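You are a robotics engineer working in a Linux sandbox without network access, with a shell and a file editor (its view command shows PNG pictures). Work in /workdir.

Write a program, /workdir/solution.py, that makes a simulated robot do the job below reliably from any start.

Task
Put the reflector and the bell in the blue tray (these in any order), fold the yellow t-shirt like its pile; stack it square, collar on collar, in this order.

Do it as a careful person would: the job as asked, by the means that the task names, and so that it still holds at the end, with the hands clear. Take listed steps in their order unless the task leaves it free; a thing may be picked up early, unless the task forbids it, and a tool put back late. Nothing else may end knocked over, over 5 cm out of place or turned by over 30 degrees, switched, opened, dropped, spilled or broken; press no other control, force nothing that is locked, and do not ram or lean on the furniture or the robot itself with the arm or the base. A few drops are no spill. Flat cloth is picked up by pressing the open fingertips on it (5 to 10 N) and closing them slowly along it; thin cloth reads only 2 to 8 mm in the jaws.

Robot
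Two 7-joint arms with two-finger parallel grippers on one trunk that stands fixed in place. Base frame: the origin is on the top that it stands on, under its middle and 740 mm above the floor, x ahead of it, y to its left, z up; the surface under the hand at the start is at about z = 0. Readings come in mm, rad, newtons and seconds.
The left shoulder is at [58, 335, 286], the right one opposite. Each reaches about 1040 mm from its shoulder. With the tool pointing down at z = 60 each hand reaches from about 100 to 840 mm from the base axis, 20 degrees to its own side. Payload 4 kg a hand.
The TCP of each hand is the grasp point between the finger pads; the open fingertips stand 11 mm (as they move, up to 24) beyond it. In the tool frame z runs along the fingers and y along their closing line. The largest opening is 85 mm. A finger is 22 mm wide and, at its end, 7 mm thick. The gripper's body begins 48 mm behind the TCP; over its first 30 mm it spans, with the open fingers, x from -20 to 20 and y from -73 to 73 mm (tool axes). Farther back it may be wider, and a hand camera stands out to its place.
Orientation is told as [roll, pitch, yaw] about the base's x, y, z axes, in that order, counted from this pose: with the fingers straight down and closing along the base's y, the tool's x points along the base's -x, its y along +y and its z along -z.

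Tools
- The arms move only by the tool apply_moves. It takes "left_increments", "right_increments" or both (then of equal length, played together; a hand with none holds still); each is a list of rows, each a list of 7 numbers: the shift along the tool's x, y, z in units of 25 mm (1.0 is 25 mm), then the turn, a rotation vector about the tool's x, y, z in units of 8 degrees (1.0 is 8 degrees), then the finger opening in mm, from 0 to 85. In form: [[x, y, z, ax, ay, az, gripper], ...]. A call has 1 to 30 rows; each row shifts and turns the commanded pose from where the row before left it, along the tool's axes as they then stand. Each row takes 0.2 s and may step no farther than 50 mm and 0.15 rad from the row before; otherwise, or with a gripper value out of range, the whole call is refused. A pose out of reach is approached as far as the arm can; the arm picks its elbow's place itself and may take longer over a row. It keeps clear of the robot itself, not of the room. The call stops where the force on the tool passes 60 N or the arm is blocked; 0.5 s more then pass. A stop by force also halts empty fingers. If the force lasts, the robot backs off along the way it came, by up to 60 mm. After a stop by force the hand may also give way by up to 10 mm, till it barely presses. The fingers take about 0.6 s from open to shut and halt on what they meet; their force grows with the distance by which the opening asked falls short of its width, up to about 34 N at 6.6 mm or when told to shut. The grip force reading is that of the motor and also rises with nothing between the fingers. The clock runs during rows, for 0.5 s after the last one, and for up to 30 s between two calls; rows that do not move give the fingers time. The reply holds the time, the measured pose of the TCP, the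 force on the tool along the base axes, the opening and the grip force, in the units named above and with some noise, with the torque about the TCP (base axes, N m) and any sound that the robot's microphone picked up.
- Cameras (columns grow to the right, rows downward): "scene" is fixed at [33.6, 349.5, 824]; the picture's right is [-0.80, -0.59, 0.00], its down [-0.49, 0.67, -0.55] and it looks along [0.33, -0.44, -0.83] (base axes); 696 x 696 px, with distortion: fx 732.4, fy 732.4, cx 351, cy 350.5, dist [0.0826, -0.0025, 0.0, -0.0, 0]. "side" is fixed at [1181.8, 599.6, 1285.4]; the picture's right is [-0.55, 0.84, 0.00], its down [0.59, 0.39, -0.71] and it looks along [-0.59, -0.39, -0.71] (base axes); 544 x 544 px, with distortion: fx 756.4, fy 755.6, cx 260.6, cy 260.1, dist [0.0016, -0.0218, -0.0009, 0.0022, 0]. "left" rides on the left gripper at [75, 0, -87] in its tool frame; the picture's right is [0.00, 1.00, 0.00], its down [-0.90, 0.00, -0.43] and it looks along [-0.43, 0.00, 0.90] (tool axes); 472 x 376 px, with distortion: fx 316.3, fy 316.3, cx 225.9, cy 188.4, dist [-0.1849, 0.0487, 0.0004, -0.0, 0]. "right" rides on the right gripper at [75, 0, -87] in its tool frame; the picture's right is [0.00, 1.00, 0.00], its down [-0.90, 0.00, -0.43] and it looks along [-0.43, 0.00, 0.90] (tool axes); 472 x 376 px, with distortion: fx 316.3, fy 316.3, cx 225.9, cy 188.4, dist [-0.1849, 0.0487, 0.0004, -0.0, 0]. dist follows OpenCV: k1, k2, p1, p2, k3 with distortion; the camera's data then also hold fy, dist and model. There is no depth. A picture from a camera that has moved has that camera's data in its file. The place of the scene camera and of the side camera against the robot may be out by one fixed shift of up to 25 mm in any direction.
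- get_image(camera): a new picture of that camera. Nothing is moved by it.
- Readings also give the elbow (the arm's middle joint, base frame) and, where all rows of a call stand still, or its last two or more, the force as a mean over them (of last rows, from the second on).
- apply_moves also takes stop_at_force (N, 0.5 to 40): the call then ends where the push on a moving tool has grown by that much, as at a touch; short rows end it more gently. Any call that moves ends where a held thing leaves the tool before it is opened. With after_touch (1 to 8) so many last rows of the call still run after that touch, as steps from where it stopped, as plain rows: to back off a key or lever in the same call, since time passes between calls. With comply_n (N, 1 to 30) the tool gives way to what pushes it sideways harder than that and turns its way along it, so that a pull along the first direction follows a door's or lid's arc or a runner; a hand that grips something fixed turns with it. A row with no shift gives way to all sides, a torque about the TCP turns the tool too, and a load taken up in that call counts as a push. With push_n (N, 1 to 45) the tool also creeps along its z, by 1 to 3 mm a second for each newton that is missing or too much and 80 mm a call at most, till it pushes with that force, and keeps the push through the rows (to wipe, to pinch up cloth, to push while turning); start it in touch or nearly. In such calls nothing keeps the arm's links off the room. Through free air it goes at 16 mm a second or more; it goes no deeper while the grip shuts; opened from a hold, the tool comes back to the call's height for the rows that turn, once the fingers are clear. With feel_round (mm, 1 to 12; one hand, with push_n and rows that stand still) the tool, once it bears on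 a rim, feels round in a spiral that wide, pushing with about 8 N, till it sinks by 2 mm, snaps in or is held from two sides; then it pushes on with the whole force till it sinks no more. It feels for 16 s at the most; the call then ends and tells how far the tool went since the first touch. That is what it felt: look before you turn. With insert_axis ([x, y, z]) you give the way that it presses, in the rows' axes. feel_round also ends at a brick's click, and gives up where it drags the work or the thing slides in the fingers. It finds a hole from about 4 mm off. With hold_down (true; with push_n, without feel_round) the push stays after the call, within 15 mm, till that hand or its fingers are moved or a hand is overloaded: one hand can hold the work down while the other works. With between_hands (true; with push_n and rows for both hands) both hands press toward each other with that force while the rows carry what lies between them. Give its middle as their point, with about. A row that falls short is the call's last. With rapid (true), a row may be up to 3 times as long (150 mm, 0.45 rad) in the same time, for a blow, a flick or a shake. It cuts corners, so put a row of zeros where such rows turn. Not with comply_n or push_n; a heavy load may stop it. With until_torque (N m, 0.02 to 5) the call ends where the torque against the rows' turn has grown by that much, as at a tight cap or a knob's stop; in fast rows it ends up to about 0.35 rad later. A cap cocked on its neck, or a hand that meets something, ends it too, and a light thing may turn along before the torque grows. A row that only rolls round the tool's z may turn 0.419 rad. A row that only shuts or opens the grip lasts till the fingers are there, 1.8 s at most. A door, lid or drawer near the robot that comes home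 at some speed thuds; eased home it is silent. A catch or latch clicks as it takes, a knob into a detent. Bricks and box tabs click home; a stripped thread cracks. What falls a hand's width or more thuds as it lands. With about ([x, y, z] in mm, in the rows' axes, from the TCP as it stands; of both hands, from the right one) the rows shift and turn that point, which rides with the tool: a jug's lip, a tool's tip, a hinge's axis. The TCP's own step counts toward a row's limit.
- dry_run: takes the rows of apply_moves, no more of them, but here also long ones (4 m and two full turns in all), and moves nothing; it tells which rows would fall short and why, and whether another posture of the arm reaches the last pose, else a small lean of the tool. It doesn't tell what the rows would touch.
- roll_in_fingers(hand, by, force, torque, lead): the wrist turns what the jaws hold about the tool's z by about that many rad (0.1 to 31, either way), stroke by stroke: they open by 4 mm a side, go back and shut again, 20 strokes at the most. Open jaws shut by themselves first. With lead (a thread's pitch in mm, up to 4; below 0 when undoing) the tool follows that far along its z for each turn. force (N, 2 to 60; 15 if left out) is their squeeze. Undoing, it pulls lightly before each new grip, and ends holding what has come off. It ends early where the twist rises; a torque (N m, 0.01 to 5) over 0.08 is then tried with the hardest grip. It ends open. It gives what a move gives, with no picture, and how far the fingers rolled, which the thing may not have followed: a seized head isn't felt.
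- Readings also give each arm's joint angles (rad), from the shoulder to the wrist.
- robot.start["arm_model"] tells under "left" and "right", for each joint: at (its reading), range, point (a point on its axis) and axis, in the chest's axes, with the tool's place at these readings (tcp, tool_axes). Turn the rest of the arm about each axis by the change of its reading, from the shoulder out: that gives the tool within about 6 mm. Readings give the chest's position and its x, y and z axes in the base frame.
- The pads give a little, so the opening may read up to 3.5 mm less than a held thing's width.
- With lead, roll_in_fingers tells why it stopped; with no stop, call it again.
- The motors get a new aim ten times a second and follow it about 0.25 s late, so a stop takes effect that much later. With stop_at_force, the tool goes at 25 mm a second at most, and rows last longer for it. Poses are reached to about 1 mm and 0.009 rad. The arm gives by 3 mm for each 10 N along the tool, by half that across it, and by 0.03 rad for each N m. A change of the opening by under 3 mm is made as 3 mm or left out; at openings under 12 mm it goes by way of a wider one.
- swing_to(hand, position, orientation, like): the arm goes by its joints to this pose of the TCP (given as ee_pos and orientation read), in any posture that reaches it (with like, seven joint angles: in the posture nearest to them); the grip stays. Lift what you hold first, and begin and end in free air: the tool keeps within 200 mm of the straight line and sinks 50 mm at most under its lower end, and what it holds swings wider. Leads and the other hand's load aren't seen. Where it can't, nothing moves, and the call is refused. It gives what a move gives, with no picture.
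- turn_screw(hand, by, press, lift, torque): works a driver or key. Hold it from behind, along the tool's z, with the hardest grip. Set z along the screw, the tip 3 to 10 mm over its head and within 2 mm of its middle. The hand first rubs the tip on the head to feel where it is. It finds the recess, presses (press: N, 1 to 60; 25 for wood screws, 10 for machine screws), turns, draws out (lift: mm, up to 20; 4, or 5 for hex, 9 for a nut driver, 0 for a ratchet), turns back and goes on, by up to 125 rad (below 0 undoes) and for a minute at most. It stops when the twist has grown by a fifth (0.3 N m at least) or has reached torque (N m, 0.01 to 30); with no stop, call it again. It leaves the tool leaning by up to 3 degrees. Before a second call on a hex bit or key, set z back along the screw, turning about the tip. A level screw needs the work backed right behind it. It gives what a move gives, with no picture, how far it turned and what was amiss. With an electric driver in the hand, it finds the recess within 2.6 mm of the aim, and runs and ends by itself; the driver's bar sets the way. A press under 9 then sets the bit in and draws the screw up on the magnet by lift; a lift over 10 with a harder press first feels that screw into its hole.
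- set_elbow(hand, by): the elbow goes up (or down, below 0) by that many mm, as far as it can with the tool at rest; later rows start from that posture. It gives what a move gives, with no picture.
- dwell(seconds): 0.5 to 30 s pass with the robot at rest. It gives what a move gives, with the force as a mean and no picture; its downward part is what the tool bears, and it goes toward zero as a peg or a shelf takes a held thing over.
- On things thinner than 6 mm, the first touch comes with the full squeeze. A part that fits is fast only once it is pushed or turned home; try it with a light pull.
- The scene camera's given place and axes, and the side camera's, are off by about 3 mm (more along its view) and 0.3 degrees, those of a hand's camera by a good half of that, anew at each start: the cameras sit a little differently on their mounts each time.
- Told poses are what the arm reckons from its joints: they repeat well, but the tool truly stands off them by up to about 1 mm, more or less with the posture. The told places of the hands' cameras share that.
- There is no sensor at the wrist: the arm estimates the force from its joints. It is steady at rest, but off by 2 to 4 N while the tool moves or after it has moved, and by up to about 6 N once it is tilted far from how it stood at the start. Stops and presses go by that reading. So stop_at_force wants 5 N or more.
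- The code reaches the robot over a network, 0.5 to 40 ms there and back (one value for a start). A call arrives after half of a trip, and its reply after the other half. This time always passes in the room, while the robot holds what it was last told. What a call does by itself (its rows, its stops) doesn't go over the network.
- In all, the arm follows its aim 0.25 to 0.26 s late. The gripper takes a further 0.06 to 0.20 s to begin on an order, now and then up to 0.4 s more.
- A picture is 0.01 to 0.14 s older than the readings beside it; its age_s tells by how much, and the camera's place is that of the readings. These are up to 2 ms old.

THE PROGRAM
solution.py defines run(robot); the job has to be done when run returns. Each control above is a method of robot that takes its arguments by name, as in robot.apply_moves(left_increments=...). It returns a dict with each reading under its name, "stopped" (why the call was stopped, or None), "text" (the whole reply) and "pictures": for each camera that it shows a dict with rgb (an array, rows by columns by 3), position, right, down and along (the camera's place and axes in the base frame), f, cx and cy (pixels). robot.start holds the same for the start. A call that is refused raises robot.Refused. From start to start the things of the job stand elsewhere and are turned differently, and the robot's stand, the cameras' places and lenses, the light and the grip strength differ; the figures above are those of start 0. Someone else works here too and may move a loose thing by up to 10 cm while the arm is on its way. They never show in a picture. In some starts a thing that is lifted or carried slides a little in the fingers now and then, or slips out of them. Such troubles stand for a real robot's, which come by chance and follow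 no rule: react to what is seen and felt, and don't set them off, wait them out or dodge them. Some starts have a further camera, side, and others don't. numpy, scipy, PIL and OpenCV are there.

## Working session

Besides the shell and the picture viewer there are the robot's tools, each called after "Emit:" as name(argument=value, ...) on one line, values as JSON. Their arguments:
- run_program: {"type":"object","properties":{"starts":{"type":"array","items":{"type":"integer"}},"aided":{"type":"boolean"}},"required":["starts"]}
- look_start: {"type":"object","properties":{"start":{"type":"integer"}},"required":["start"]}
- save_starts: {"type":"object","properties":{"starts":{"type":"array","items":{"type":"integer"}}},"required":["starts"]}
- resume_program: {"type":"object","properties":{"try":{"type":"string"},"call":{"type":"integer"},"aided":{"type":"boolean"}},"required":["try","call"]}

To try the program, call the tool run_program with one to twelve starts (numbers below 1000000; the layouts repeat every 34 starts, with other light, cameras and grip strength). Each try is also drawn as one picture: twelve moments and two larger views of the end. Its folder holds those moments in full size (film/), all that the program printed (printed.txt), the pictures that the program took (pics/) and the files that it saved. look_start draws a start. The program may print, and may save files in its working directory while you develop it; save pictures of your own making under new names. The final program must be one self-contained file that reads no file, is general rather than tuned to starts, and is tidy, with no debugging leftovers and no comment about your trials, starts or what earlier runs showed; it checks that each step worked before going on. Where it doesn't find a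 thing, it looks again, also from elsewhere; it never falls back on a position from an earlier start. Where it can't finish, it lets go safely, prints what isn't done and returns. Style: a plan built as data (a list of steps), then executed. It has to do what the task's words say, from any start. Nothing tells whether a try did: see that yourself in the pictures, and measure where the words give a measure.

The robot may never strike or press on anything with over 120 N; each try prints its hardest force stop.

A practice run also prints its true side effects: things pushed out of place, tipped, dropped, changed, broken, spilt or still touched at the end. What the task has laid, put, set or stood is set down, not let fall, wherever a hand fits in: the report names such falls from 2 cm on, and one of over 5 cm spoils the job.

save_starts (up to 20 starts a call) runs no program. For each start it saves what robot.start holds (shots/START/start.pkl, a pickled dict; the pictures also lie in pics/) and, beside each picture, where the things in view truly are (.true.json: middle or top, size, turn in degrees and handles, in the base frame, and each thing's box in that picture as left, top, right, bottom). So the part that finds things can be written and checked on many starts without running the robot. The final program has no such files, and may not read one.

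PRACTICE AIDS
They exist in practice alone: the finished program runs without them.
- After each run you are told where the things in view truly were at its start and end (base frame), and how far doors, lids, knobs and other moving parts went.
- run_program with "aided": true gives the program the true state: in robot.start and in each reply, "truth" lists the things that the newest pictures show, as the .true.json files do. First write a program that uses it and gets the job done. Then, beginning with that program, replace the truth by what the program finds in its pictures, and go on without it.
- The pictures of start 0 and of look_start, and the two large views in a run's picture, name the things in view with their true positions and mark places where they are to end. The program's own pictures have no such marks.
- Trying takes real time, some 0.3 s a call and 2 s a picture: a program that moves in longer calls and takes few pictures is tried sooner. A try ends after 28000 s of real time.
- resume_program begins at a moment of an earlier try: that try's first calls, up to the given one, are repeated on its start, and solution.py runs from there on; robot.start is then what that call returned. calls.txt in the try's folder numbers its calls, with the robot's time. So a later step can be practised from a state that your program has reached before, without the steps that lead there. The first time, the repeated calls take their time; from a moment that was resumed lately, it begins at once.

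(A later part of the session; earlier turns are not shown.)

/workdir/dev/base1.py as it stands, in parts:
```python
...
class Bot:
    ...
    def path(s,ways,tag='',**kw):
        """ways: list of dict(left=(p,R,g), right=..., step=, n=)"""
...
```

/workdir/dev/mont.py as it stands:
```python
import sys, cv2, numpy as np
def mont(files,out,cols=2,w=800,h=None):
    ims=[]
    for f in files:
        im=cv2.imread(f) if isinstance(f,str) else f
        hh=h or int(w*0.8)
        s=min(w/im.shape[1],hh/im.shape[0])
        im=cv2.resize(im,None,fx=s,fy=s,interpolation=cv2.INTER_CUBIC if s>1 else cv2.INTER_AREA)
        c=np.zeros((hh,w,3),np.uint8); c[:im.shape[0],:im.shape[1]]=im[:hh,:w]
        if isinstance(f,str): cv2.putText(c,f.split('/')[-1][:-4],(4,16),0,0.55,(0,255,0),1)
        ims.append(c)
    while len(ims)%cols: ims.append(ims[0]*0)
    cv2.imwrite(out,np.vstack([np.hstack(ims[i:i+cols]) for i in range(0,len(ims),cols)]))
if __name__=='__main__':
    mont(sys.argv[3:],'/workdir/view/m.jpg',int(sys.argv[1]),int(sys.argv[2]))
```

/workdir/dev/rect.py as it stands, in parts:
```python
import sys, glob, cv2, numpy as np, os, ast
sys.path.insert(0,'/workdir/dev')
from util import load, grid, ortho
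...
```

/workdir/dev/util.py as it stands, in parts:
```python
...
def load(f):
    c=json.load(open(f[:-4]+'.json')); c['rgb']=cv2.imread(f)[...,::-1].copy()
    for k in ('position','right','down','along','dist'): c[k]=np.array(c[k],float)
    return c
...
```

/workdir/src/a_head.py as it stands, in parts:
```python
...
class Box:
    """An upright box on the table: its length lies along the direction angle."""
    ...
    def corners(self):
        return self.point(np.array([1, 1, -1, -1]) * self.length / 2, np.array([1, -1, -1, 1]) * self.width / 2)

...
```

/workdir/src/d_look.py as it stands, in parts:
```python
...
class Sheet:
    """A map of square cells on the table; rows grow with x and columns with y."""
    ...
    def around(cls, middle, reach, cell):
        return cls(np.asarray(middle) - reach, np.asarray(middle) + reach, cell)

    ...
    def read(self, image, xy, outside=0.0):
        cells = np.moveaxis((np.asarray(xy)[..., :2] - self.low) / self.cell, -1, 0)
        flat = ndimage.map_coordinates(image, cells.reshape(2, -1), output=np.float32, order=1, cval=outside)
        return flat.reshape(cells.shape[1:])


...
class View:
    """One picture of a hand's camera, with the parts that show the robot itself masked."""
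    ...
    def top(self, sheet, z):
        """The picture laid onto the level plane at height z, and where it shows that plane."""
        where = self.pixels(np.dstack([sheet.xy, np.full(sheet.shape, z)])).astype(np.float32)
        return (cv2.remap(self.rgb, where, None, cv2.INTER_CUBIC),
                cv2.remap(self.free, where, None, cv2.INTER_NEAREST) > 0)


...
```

Emit:
run_program(starts=[0,2,3,4,6,7,11,12,17,18,20,25], aided=true)

```text
start 0: the program ran to its end; ended at 45 s after 22 calls; force stops 0; side effects: none; picture: runs/009_start0/film.png
truly, at the start (base frame, mm): reflector middle [486.0, -156.0, 12.0], turned 15.0 degrees; club tray top [343.0, -188.0, 4.0], turned -16.0 degrees; bell middle [414.0, -30.0, 18.0], turned 163.0 degrees; yellow t-shirt middle [275.0, 180.0, 32.0], its own corners (two of the hem, then the upper outer ends) [[363.0, 180.0, 2.0], [289.0, 175.0, 2.0], [238.0, 282.0, 1.0], [326.0, 99.0, 1.0]], the middle of its top edge [190.0, 211.0, 2.0], 21% lying open; blue tray middle [343.0, -188.0, 18.0], turned -16.0 degrees
truly, at the end (base frame, mm): reflector middle [486.0, -156.0, 12.0], turned 15.0 degrees; club tray top [343.0, -188.0, 4.0], turned -16.0 degrees; bell middle [414.0, -30.0, 18.0], turned 163.0 degrees; yellow t-shirt middle [275.0, 180.0, 32.0], its own corners (two of the hem, then the upper outer ends) [[363.0, 180.0, 2.0], [289.0, 175.0, 2.0], [238.0, 282.0, 1.0], [326.0, 99.0, 1.0]], the middle of its top edge [190.0, 211.0, 2.0], 21% lying open; blue tray middle [343.0, -188.0, 18.0], turned -16.0 degrees; folded yellow t-shirt middle [262.0, 476.0, 31.0], turned 63.0 degrees; folded yellow t-shirt middle [269.0, 478.0, 10.0], turned 60.0 degrees

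start 2: the program ran to its end; ended at 42 s after 19 calls; force stops 0; side effects: none; picture: runs/009_start2/film.png
truly, at the start (base frame, mm): reflector middle [368.0, -68.0, 12.0], turned 177.0 degrees; club tray top [165.0, -185.0, 4.0], turned 90.0 degrees; bell middle [204.0, -316.0, 18.0], turned -159.0 degrees; yellow t-shirt middle [258.0, 105.0, 32.0], its own corners (two of the hem, then the upper outer ends) [[346.0, 108.0, 2.0], [272.0, 100.0, 2.0], [218.0, 206.0, 1.0], [312.0, 26.0, 1.0]], the middle of its top edge [172.0, 133.0, 2.0], 21% lying open; blue tray middle [165.0, -185.0, 18.0], turned 90.0 degrees
truly, at the end (base frame, mm): reflector middle [368.0, -68.0, 12.0], turned 177.0 degrees; club tray top [165.0, -185.0, 4.0], turned 90.0 degrees; bell middle [204.0, -316.0, 18.0], turned -159.0 degrees; yellow t-shirt middle [258.0, 105.0, 32.0], its own corners (two of the hem, then the upper outer ends) [[346.0, 108.0, 2.0], [272.0, 100.0, 2.0], [218.0, 206.0, 1.0], [312.0, 26.0, 1.0]], the middle of its top edge [172.0, 133.0, 2.0], 21% lying open; blue tray middle [165.0, -185.0, 18.0], turned 90.0 degrees
no folded yellow t-shirt

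start 3: the program ran to its end; ended at 44 s after 21 calls; force stops 0; side effects: none; picture: runs/009_start3/film.png
truly, at the start (base frame, mm): reflector middle [436.0, -385.0, 12.0], turned 92.0 degrees; club tray top [215.0, -585.0, 4.0], turned 90.0 degrees; bell middle [392.0, -583.0, 18.0], turned -4.0 degrees; yellow t-shirt middle [265.0, -232.0, 32.0], its own corners (two of the hem, then the upper outer ends) [[351.0, -254.0, 2.0], [278.0, -241.0, 2.0], [256.0, -124.0, 1.0], [295.0, -323.0, 1.0]], the middle of its top edge [191.0, -181.0, 2.0], 21% lying open; blue tray middle [215.0, -585.0, 18.0], turned 90.0 degrees; folded yellow t-shirt middle [221.0, 84.0, 31.0], turned 84.0 degrees; folded yellow t-shirt middle [224.0, 98.0, 10.0], turned 81.0 degrees
truly, at the end (base frame, mm): reflector middle [436.0, -385.0, 12.0], turned 92.0 degrees; club tray top [215.0, -585.0, 4.0], turned 90.0 degrees; bell middle [392.0, -583.0, 18.0], turned -4.0 degrees; yellow t-shirt middle [265.0, -232.0, 32.0], its own corners (two of the hem, then the upper outer ends) [[351.0, -254.0, 2.0], [278.0, -241.0, 2.0], [256.0, -124.0, 1.0], [295.0, -323.0, 1.0]], the middle of its top edge [191.0, -181.0, 2.0], 21% lying open; blue tray middle [215.0, -585.0, 18.0], turned 90.0 degrees; folded yellow t-shirt middle [221.0, 84.0, 31.0], turned 84.0 degrees; folded yellow t-shirt middle [224.0, 98.0, 10.0], turned 81.0 degrees

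start 4: the program ran to its end; ended at 45 s after 22 calls; force stops 0; side effects: none; picture: runs/009_start4/film.png
truly, at the start (base frame, mm): reflector middle [348.0, -14.0, 12.0], turned -123.0 degrees; club tray top [215.0, -185.0, 4.0], turned 90.0 degrees; bell middle [376.0, -150.0, 18.0], turned 2.0 degrees; yellow t-shirt middle [354.0, 156.0, 32.0], its own corners (two of the hem, then the upper outer ends) [[437.0, 185.0, 2.0], [369.0, 156.0, 2.0], [285.0, 240.0, 1.0], [429.0, 96.0, 1.0]], the middle of its top edge [263.0, 157.0, 2.0], 21% lying open; blue tray middle [215.0, -185.0, 18.0], turned 90.0 degrees
truly, at the end (base frame, mm): reflector middle [348.0, -14.0, 12.0], turned -123.0 degrees; club tray top [215.0, -185.0, 4.0], turned 90.0 degrees; bell middle [376.0, -150.0, 18.0], turned 2.0 degrees; yellow t-shirt middle [354.0, 156.0, 32.0], its own corners (two of the hem, then the upper outer ends) [[437.0, 185.0, 2.0], [369.0, 156.0, 2.0], [285.0, 240.0, 1.0], [429.0, 96.0, 1.0]], the middle of its top edge [263.0, 157.0, 2.0], 21% lying open; clipboard middle [-160.0, 750.0, 9.0], turned 174.0 degrees; folded yellow t-shirt middle [220.0, 515.0, 31.0], turned 95.0 degrees; folded yellow t-shirt middle [218.0, 521.0, 10.0], turned 92.0 degrees

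start 6: the program ran to its end; ended at 40 s after 21 calls; force stops 0; side effects: none; picture: runs/009_start6/film.png
truly, at the start (base frame, mm): reflector middle [232.0, -556.0, 12.0], turned -167.0 degrees; club tray top [215.0, -685.0, 4.0], turned 90.0 degrees; bell middle [370.0, -765.0, 18.0], turned 150.0 degrees; yellow t-shirt middle [295.0, -372.0, 32.0], its own corners (two of the hem, then the upper outer ends) [[380.0, -348.0, 2.0], [310.0, -373.0, 2.0], [233.0, -282.0, 1.0], [366.0, -436.0, 1.0]], the middle of its top edge [205.0, -364.0, 2.0], 21% lying open; blue tray middle [215.0, -685.0, 18.0], turned 90.0 degrees; folded yellow t-shirt middle [275.0, 44.0, 31.0], turned 110.0 degrees; folded yellow t-shirt middle [273.0, 50.0, 10.0], turned 107.0 degrees
truly, at the end (base frame, mm): reflector middle [232.0, -556.0, 12.0], turned -167.0 degrees; club tray top [215.0, -685.0, 4.0], turned 90.0 degrees; bell middle [370.0, -765.0, 18.0], turned 150.0 degrees; yellow t-shirt middle [295.0, -372.0, 32.0], its own corners (two of the hem, then the upper outer ends) [[380.0, -348.0, 2.0], [310.0, -373.0, 2.0], [233.0, -282.0, 1.0], [366.0, -436.0, 1.0]], the middle of its top edge [205.0, -364.0, 2.0], 21% lying open; blue tray middle [215.0, -685.0, 18.0], turned 90.0 degrees; folded yellow t-shirt middle [275.0, 44.0, 31.0], turned 110.0 degrees

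start 7: the program ran to its end; ended at 37 s after 21 calls; force stops 0; side effects: none; picture: runs/009_start7/film.png
truly, at the start (base frame, mm): reflector middle [412.0, -313.0, 12.0], turned -20.0 degrees; club tray top [435.0, -78.0, 4.0], turned 170.0 degrees; bell middle [457.0, -230.0, 18.0], turned -41.0 degrees; yellow t-shirt middle [387.0, 198.0, 32.0], its own corners (two of the hem, then the upper outer ends) [[474.0, 215.0, 2.0], [402.0, 196.0, 2.0], [332.0, 292.0, 1.0], [453.0, 129.0, 1.0]], the middle of its top edge [298.0, 212.0, 2.0], 21% lying open; blue tray middle [435.0, -78.0, 18.0], turned 170.0 degrees
truly, at the end (base frame, mm): reflector middle [412.0, -313.0, 12.0], turned -20.0 degrees; club tray top [435.0, -78.0, 4.0], turned 170.0 degrees; bell middle [457.0, -230.0, 18.0], turned -41.0 degrees; yellow t-shirt middle [387.0, 198.0, 32.0], its own corners (two of the hem, then the upper outer ends) [[474.0, 215.0, 2.0], [402.0, 196.0, 2.0], [332.0, 292.0, 1.0], [453.0, 129.0, 1.0]], the middle of its top edge [298.0, 212.0, 2.0], 21% lying open; folded yellow t-shirt middle [340.0, 499.0, 31.0], turned 65.0 degrees; folded yellow t-shirt middle [347.0, 501.0, 10.0], turned 63.0 degrees; blue tray middle [435.0, -78.0, 18.0], turned 170.0 degrees

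start 11: the program ran to its end; ended at 34 s after 21 calls; force stops 0; side effects: none; picture: runs/009_start11/film.png
truly, at the start (base frame, mm): reflector middle [711.0, -310.0, 12.0], turned -25.0 degrees; club tray top [680.0, -453.0, 4.0], turned 34.0 degrees; bell middle [789.0, -356.0, 18.0], turned 86.0 degrees; yellow t-shirt middle [463.0, -279.0, 32.0], its own corners (two of the hem, then the upper outer ends) [[539.0, -234.0, 2.0], [478.0, -276.0, 2.0], [380.0, -209.0, 1.0], [549.0, -323.0, 1.0]], the middle of its top edge [375.0, -296.0, 2.0], 21% lying open; folded yellow t-shirt middle [251.0, -72.0, 31.0], turned 136.0 degrees; blue tray middle [680.0, -453.0, 18.0], turned 34.0 degrees; folded yellow t-shirt middle [245.0, -65.0, 10.0], turned 133.0 degrees
truly, at the end (base frame, mm): reflector middle [711.0, -310.0, 12.0], turned -25.0 degrees; club tray top [680.0, -453.0, 4.0], turned 34.0 degrees; bell middle [789.0, -356.0, 18.0], turned 86.0 degrees; yellow t-shirt middle [463.0, -279.0, 32.0], its own corners (two of the hem, then the upper outer ends) [[539.0, -234.0, 2.0], [478.0, -276.0, 2.0], [380.0, -209.0, 1.0], [549.0, -323.0, 1.0]], the middle of its top edge [375.0, -296.0, 2.0], 21% lying open; blue tray middle [680.0, -453.0, 18.0], turned 34.0 degrees; folded yellow t-shirt middle [251.0, -72.0, 31.0], turned 136.0 degrees; folded yellow t-shirt middle [245.0, -65.0, 10.0], turned 133.0 degrees

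start 12: the program ran to its end; ended at 37 s after 21 calls; force stops 0; side effects: none; picture: runs/009_start12/film.png
truly, at the start (base frame, mm): reflector middle [373.0, -561.0, 12.0], turned -112.0 degrees; club tray top [215.0, -685.0, 4.0], turned 90.0 degrees; bell middle [362.0, -715.0, 18.0], turned -85.0 degrees; yellow t-shirt middle [283.0, -360.0, 32.0], its own corners (two of the hem, then the upper outer ends) [[365.0, -328.0, 2.0], [298.0, -360.0, 2.0], [211.0, -278.0, 1.0], [361.0, -416.0, 1.0]], the middle of its top edge [193.0, -363.0, 2.0], 21% lying open; blue tray middle [215.0, -685.0, 18.0], turned 90.0 degrees; folded yellow t-shirt middle [226.0, 65.0, 31.0], turned 113.0 degrees; folded yellow t-shirt middle [224.0, 74.0, 10.0], turned 110.0 degrees
truly, at the end (base frame, mm): reflector middle [373.0, -561.0, 12.0], turned -112.0 degrees; club tray top [215.0, -685.0, 4.0], turned 90.0 degrees; bell middle [362.0, -715.0, 18.0], turned -85.0 degrees; yellow t-shirt middle [283.0, -360.0, 32.0], its own corners (two of the hem, then the upper outer ends) [[365.0, -328.0, 2.0], [298.0, -360.0, 2.0], [211.0, -278.0, 1.0], [361.0, -416.0, 1.0]], the middle of its top edge [193.0, -363.0, 2.0], 21% lying open; blue tray middle [215.0, -685.0, 18.0], turned 90.0 degrees; pen pot middle [-200.0, -950.0, 49.0], turned 90.0 degrees

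start 17: the program ran to its end; ended at 40 s after 21 calls; force stops 0; side effects: none; picture: runs/009_start17/film.png
truly, at the start (base frame, mm): reflector middle [493.0, -18.0, 12.0], turned 17.0 degrees; club tray top [265.0, -135.0, 4.0], turned 90.0 degrees; bell middle [484.0, 93.0, 18.0], turned 120.0 degrees; yellow t-shirt middle [335.0, 258.0, 32.0], its own corners (two of the hem, then the upper outer ends) [[412.0, 301.0, 2.0], [350.0, 261.0, 2.0], [253.0, 330.0, 1.0], [419.0, 213.0, 1.0]], the middle of its top edge [246.0, 244.0, 2.0], 21% lying open; folded yellow t-shirt middle [349.0, 478.0, 31.0], turned 58.0 degrees; folded yellow t-shirt middle [357.0, 480.0, 10.0], turned 56.0 degrees; blue tray middle [265.0, -135.0, 18.0], turned 90.0 degrees
truly, at the end (base frame, mm): reflector middle [493.0, -18.0, 12.0], turned 17.0 degrees; club tray top [265.0, -135.0, 4.0], turned 90.0 degrees; bell middle [484.0, 93.0, 18.0], turned 120.0 degrees; yellow t-shirt middle [335.0, 258.0, 32.0], its own corners (two of the hem, then the upper outer ends) [[412.0, 301.0, 2.0], [350.0, 261.0, 2.0], [253.0, 330.0, 1.0], [419.0, 213.0, 1.0]], the middle of its top edge [246.0, 244.0, 2.0], 21% lying open; folded yellow t-shirt middle [349.0, 478.0, 31.0], turned 58.0 degrees; folded yellow t-shirt middle [357.0, 480.0, 10.0], turned 56.0 degrees

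start 18: the program ran to its end; ended at 42 s after 21 calls; force stops 0; side effects: none; picture: runs/009_start18/film.png
truly, at the start (base frame, mm): reflector middle [440.0, -14.0, 12.0], turned -129.0 degrees; club tray top [265.0, -135.0, 4.0], turned 90.0 degrees; bell middle [409.0, 81.0, 18.0], turned -168.0 degrees; yellow t-shirt middle [289.0, 224.0, 32.0], its own corners (two of the hem, then the upper outer ends) [[377.0, 218.0, 2.0], [303.0, 218.0, 2.0], [259.0, 329.0, 1.0], [335.0, 140.0, 1.0]], the middle of its top edge [206.0, 261.0, 2.0], 21% lying open; blue tray middle [265.0, -135.0, 18.0], turned 90.0 degrees; folded yellow t-shirt middle [294.0, 497.0, 31.0], turned 87.0 degrees; folded yellow t-shirt middle [296.0, 508.0, 10.0], turned 84.0 degrees
truly, at the end (base frame, mm): reflector middle [440.0, -14.0, 12.0], turned -129.0 degrees; club tray top [265.0, -135.0, 4.0], turned 90.0 degrees; bell middle [409.0, 81.0, 18.0], turned -168.0 degrees; yellow t-shirt middle [289.0, 224.0, 32.0], its own corners (two of the hem, then the upper outer ends) [[377.0, 218.0, 2.0], [303.0, 218.0, 2.0], [259.0, 329.0, 1.0], [335.0, 140.0, 1.0]], the middle of its top edge [206.0, 261.0, 2.0], 21% lying open; folded yellow t-shirt middle [294.0, 497.0, 31.0], turned 87.0 degrees; folded yellow t-shirt middle [296.0, 508.0, 10.0], turned 84.0 degrees; blue tray middle [265.0, -135.0, 18.0], turned 90.0 degrees

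start 20: the program ran to its end; ended at 39 s after 19 calls; force stops 0; side effects: none; picture: runs/009_start20/film.png
truly, at the start (base frame, mm): reflector middle [321.0, -139.0, 12.0], turned -86.0 degrees; club tray top [165.0, -135.0, 4.0], turned 90.0 degrees; bell middle [336.0, -285.0, 18.0], turned 7.0 degrees; yellow t-shirt middle [278.0, 177.0, 32.0], its own corners (two of the hem, then the upper outer ends) [[363.0, 153.0, 2.0], [290.0, 168.0, 2.0], [271.0, 286.0, 1.0], [305.0, 85.0, 1.0]], the middle of its top edge [205.0, 230.0, 2.0], 21% lying open
truly, at the end (base frame, mm): reflector middle [321.0, -139.0, 12.0], turned -86.0 degrees; club tray top [165.0, -135.0, 4.0], turned 90.0 degrees; bell middle [336.0, -285.0, 18.0], turned 7.0 degrees; yellow t-shirt middle [278.0, 177.0, 32.0], its own corners (two of the hem, then the upper outer ends) [[363.0, 153.0, 2.0], [290.0, 168.0, 2.0], [271.0, 286.0, 1.0], [305.0, 85.0, 1.0]], the middle of its top edge [205.0, 230.0, 2.0], 21% lying open; blue tray middle [165.0, -135.0, 18.0], turned 90.0 degrees
no folded yellow t-shirt

start 25: the program ran to its end; ended at 38 s after 21 calls; force stops 0; side effects: none; picture: runs/009_start25/film.png
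truly, at the start (base frame, mm): reflector middle [456.0, -58.0, 12.0], turned 61.0 degrees; club tray top [315.0, -185.0, 4.0], turned 90.0 degrees; bell middle [471.0, -192.0, 18.0], turned -63.0 degrees; yellow t-shirt middle [407.0, 207.0, 32.0], its own corners (two of the hem, then the upper outer ends) [[493.0, 189.0, 2.0], [420.0, 199.0, 2.0], [392.0, 315.0, 1.0], [440.0, 117.0, 1.0]], the middle of its top edge [330.0, 255.0, 2.0], 21% lying open; blue tray middle [315.0, -185.0, 18.0], turned 90.0 degrees; folded yellow t-shirt middle [379.0, 431.0, 31.0], turned 103.0 degrees; folded yellow t-shirt middle [377.0, 433.0, 10.0], turned 101.0 degrees
truly, at the end (base frame, mm): reflector middle [456.0, -58.0, 12.0], turned 61.0 degrees; club tray top [315.0, -185.0, 4.0], turned 90.0 degrees; bell middle [471.0, -192.0, 18.0], turned -63.0 degrees; yellow t-shirt middle [407.0, 207.0, 32.0], its own corners (two of the hem, then the upper outer ends) [[493.0, 189.0, 2.0], [420.0, 199.0, 2.0], [392.0, 315.0, 1.0], [440.0, 117.0, 1.0]], the middle of its top edge [330.0, 255.0, 2.0], 21% lying open; folded yellow t-shirt middle [379.0, 431.0, 31.0], turned 103.0 degrees; folded yellow t-shirt middle [377.0, 433.0, 10.0], turned 101.0 degrees
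```

```bash
cd /workdir; cat > dev/lib.py <<'E'
import sys, glob, pickle, types, numpy as np, cv2
sys.path.insert(0,'/workdir/dev')
from mont import mont
S=types.ModuleType('sol'); sys.modules['sol']=S
for f in sorted(glob.glob('/workdir/src/*.py')): exec(compile(open(f).read(),f,'exec'),S.__dict__)
def views(run,s):
    out=[]
    for f in sorted(glob.glob(f'/workdir/runs/{run}_start{s}/v*.pkl')):
        v=S.View.__new__(S.View); v.__dict__.update(pickle.load(open(f,'rb'))); out.append(v)
    return out
def show(ims,cols,w,h=None): mont([np.ascontiguousarray(i[...,::-1]) for i in ims],'/workdir/view/m.jpg',cols,w,h)
def px(sheet,xy): 
    c=(np.asarray(xy)[...,:2]-sheet.low)/sheet.cell; return np.round(c[...,::-1]).astype(np.int32)
def poly(im,sheet,xy,col=(0,255,0),closed=True,th=1): cv2.polylines(im,[px(sheet,xy)],closed,col,th)
def dot(im,sheet,xy,col=(255,0,0),r=3): cv2.circle(im,tuple(map(int,px(sheet,xy))),r,col,-1)
def text(im,t,at=(5,20),s=.6): cv2.putText(im,str(t),at,0,s,(0,255,0),2 if s>.5 else 1)
E
cat > /tmp/a.py <<'E'
from lib import *
sh=S.Sheet((-200,-1100),(1000,1000),3.5); ims=[]
for s in [0, 2, 3, 4, 6, 7, 11, 12, 17, 18, 20, 25]:
    best=np.zeros(sh.shape); out=np.zeros(sh.shape+(3,),np.uint8)
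    for v in views('009',s)[:6]:
        im,ok=v.top(sh,0); q=ok/(1+np.linalg.norm(sh.xy-v.position[:2],axis=-1))
        out[q>best]=im[q>best]; best=np.maximum(best,q)
    text(out,s); ims.append(out)
show(ims,3,600,343)
E
PYTHONPATH=dev python3 /tmp/a.py; grep -h -o "elb.*" runs/009*/log.txt | sort -k2 -n | tail -3;  grep -h -o "elb.*" runs/009*/log.txt | sort -k3 -n | tail -3
```

```text
elb 89.0 9.0
elb 108.0 9.0
elb 153.0 4.0
elb 55.0 155.0
elb 24.0 161.0
elb 28.0 171.0Traceback (most recent call last):
  File "/tmp/a.py", line 1, in <module>
    from lib import *
  File "/workdir/dev/lib.py", line 1, in <module>
    import sys, glob, pickle, types, numpy as np, cv2
ModuleNotFoundError: No module named 'cv2'
```

View /workdir/view/m.jpg

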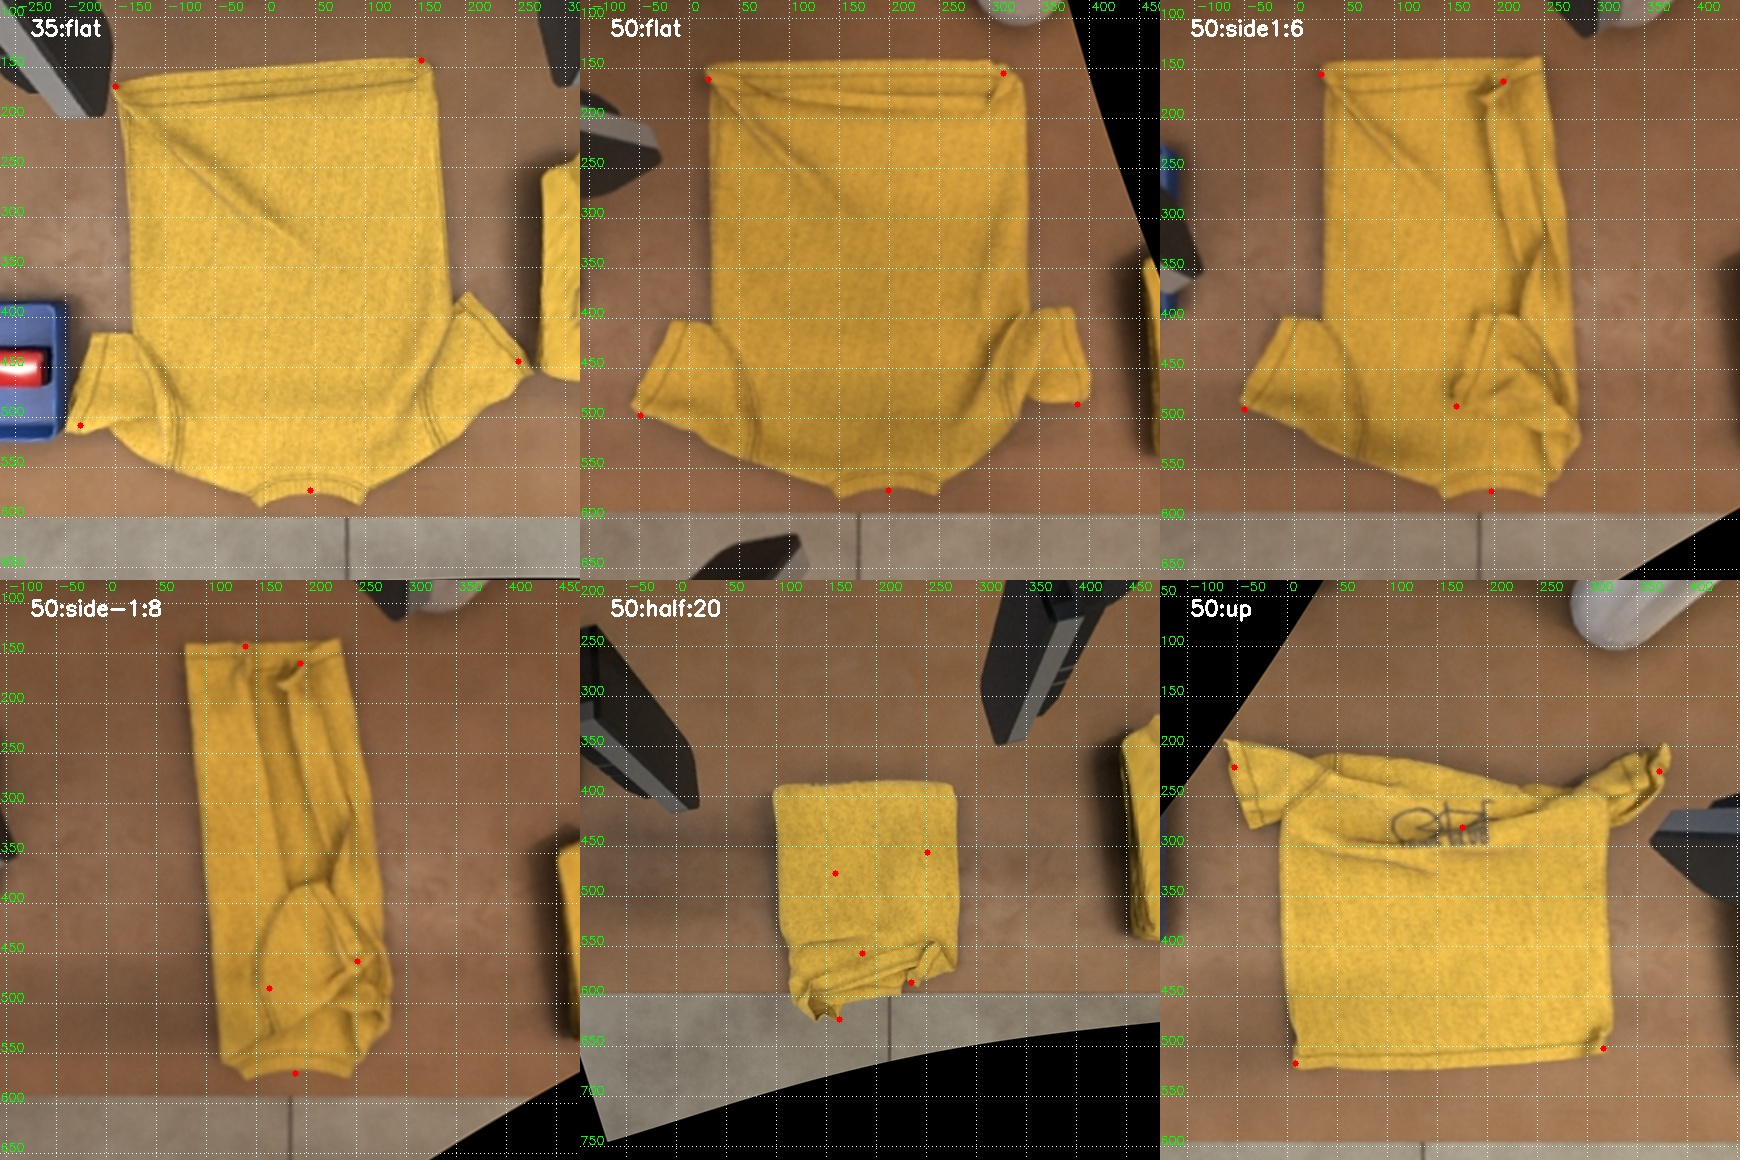

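```bash
cd /workdir; cp /tmp/a.py dev/t_mosaic.py; rm view/m.jpg; python3 dev/t_mosaic.py
```

```text
(no output)
```

View /workdir/view/m.jpg

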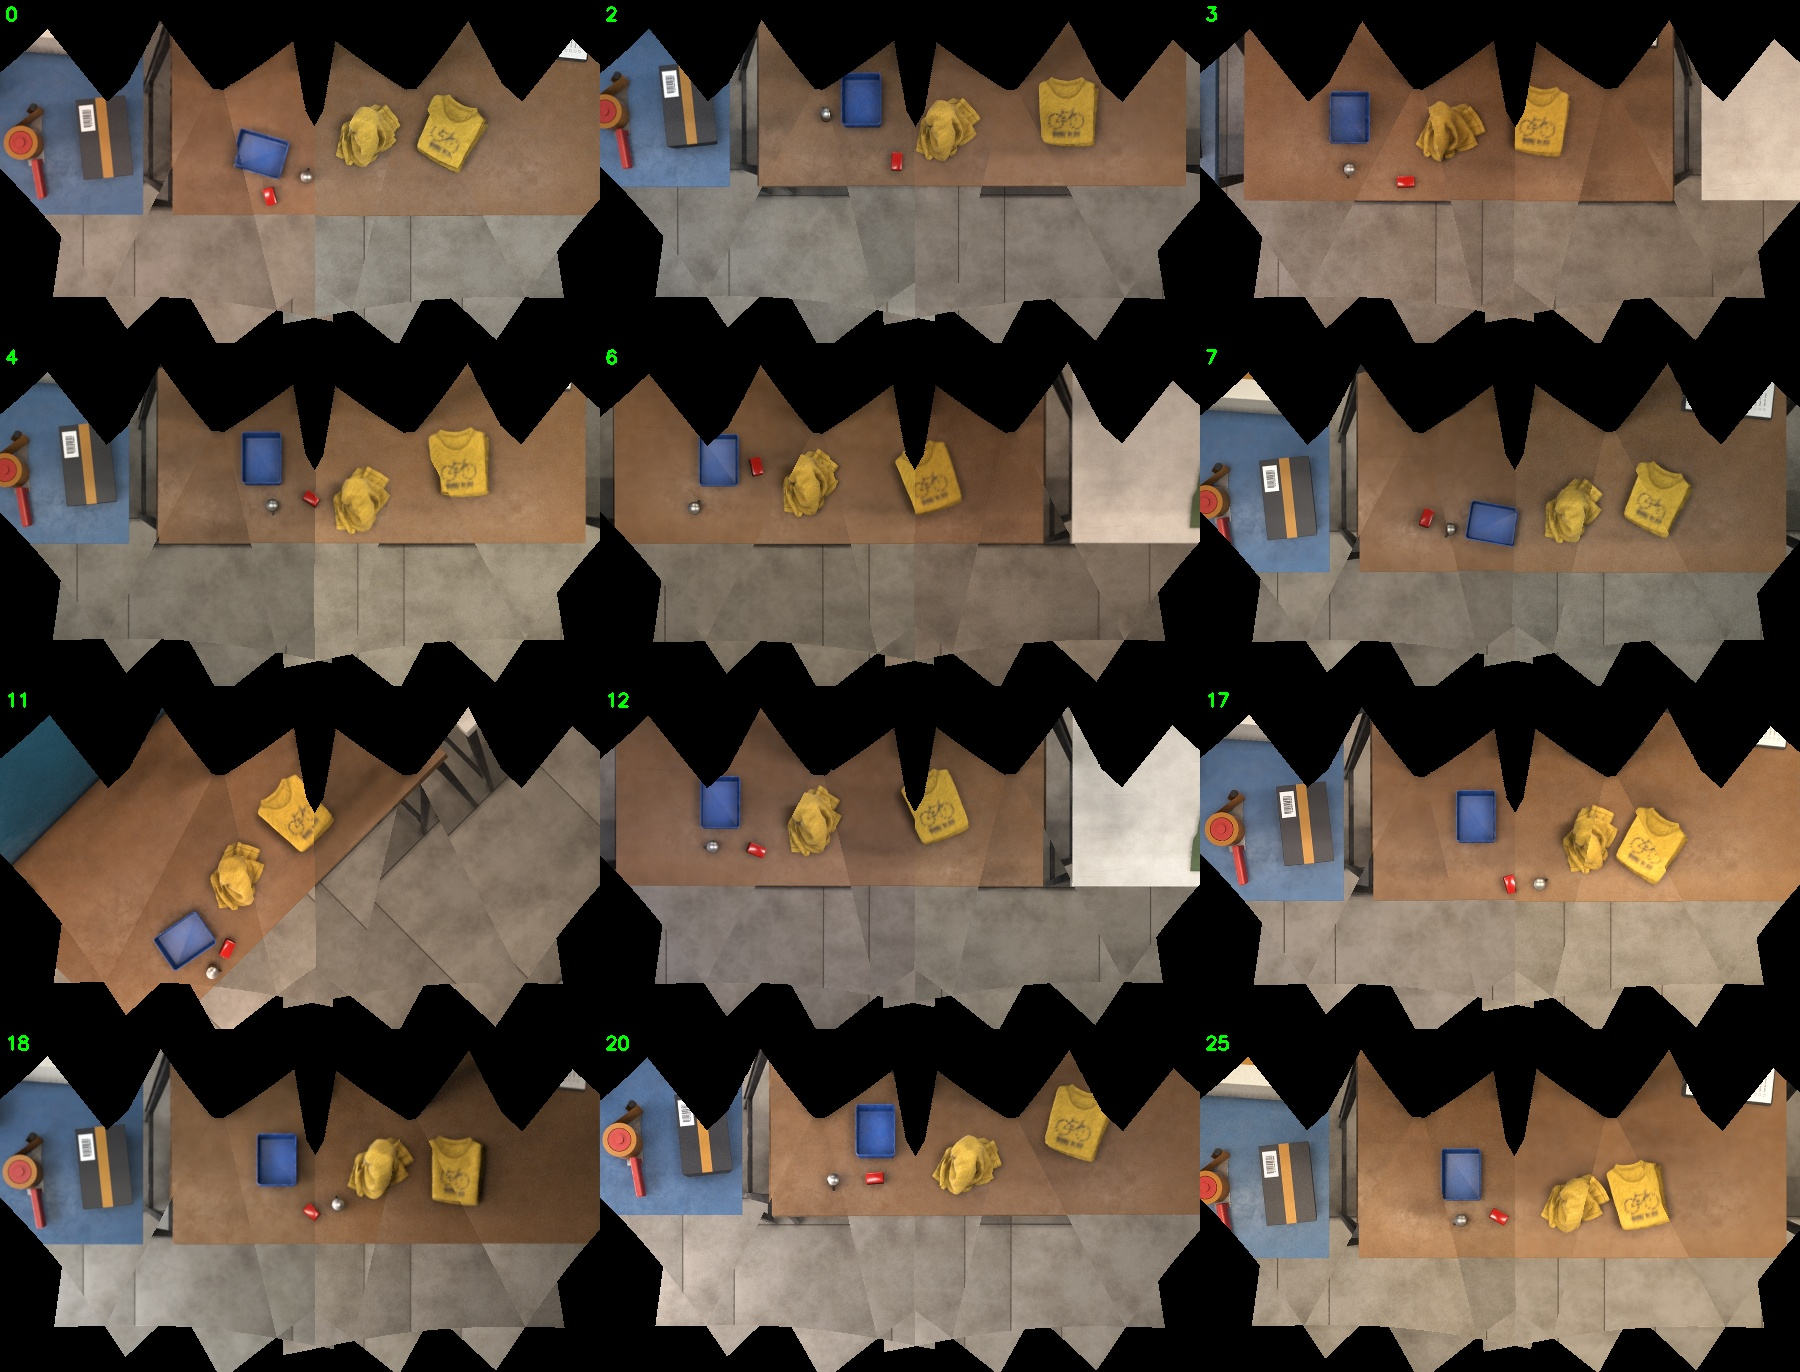

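```bash
cd /workdir; cat > dev/t_close.py <<'E'
from lib import *
ims=[]
for s in [0, 3, 4, 6, 7, 11, 17, 18]:
    V=views('009',s)
    for k,name,z,r in ((6,'reflector',20,60),(7,'bell',15,60)):
        sh=S.Sheet.around(V[k].truth[name]['centre'][:2],r,.55); ims.append(V[k].top(sh,z)[0])
a=np.vstack([np.hstack(ims[0::2]),np.hstack(ims[1::2])])
ims=[]
for s in [0, 3, 17, 25]:
    V=views('009',s)
    sh=S.Sheet.around(V[10].truth['yellow t-shirt']['centre'][:2],175,.8); im=V[10].top(sh,5)[0]
    for p in V[10].truth['yellow t-shirt']['own_corners']: dot(im,sh,p)
    ims.append(im)
for s in [0, 3, 17, 25]:
    V=views('009',s)
    sh=S.Sheet.around(V[9].truth['folded yellow t-shirt']['centre'][:2],175,.8); ims.append(V[9].top(sh,42)[0])
    t=V[9].truth['folded yellow t-shirt']; poly(ims[-1],sh,S.Box(np.array(t['centre'][:2]),np.radians(t['yaw']),189,229).corners())
b=np.vstack([np.hstack(ims[:4]),np.hstack(ims[4:])])
cv2.imwrite('view/m.jpg',np.vstack([a,b])[...,::-1])
print(list(views('009',2)[5].truth))
E
python3 dev/t_close.py
```

```text
['reflector', 'club tray', 'bell', 'yellow t-shirt', 'blue tray']
```

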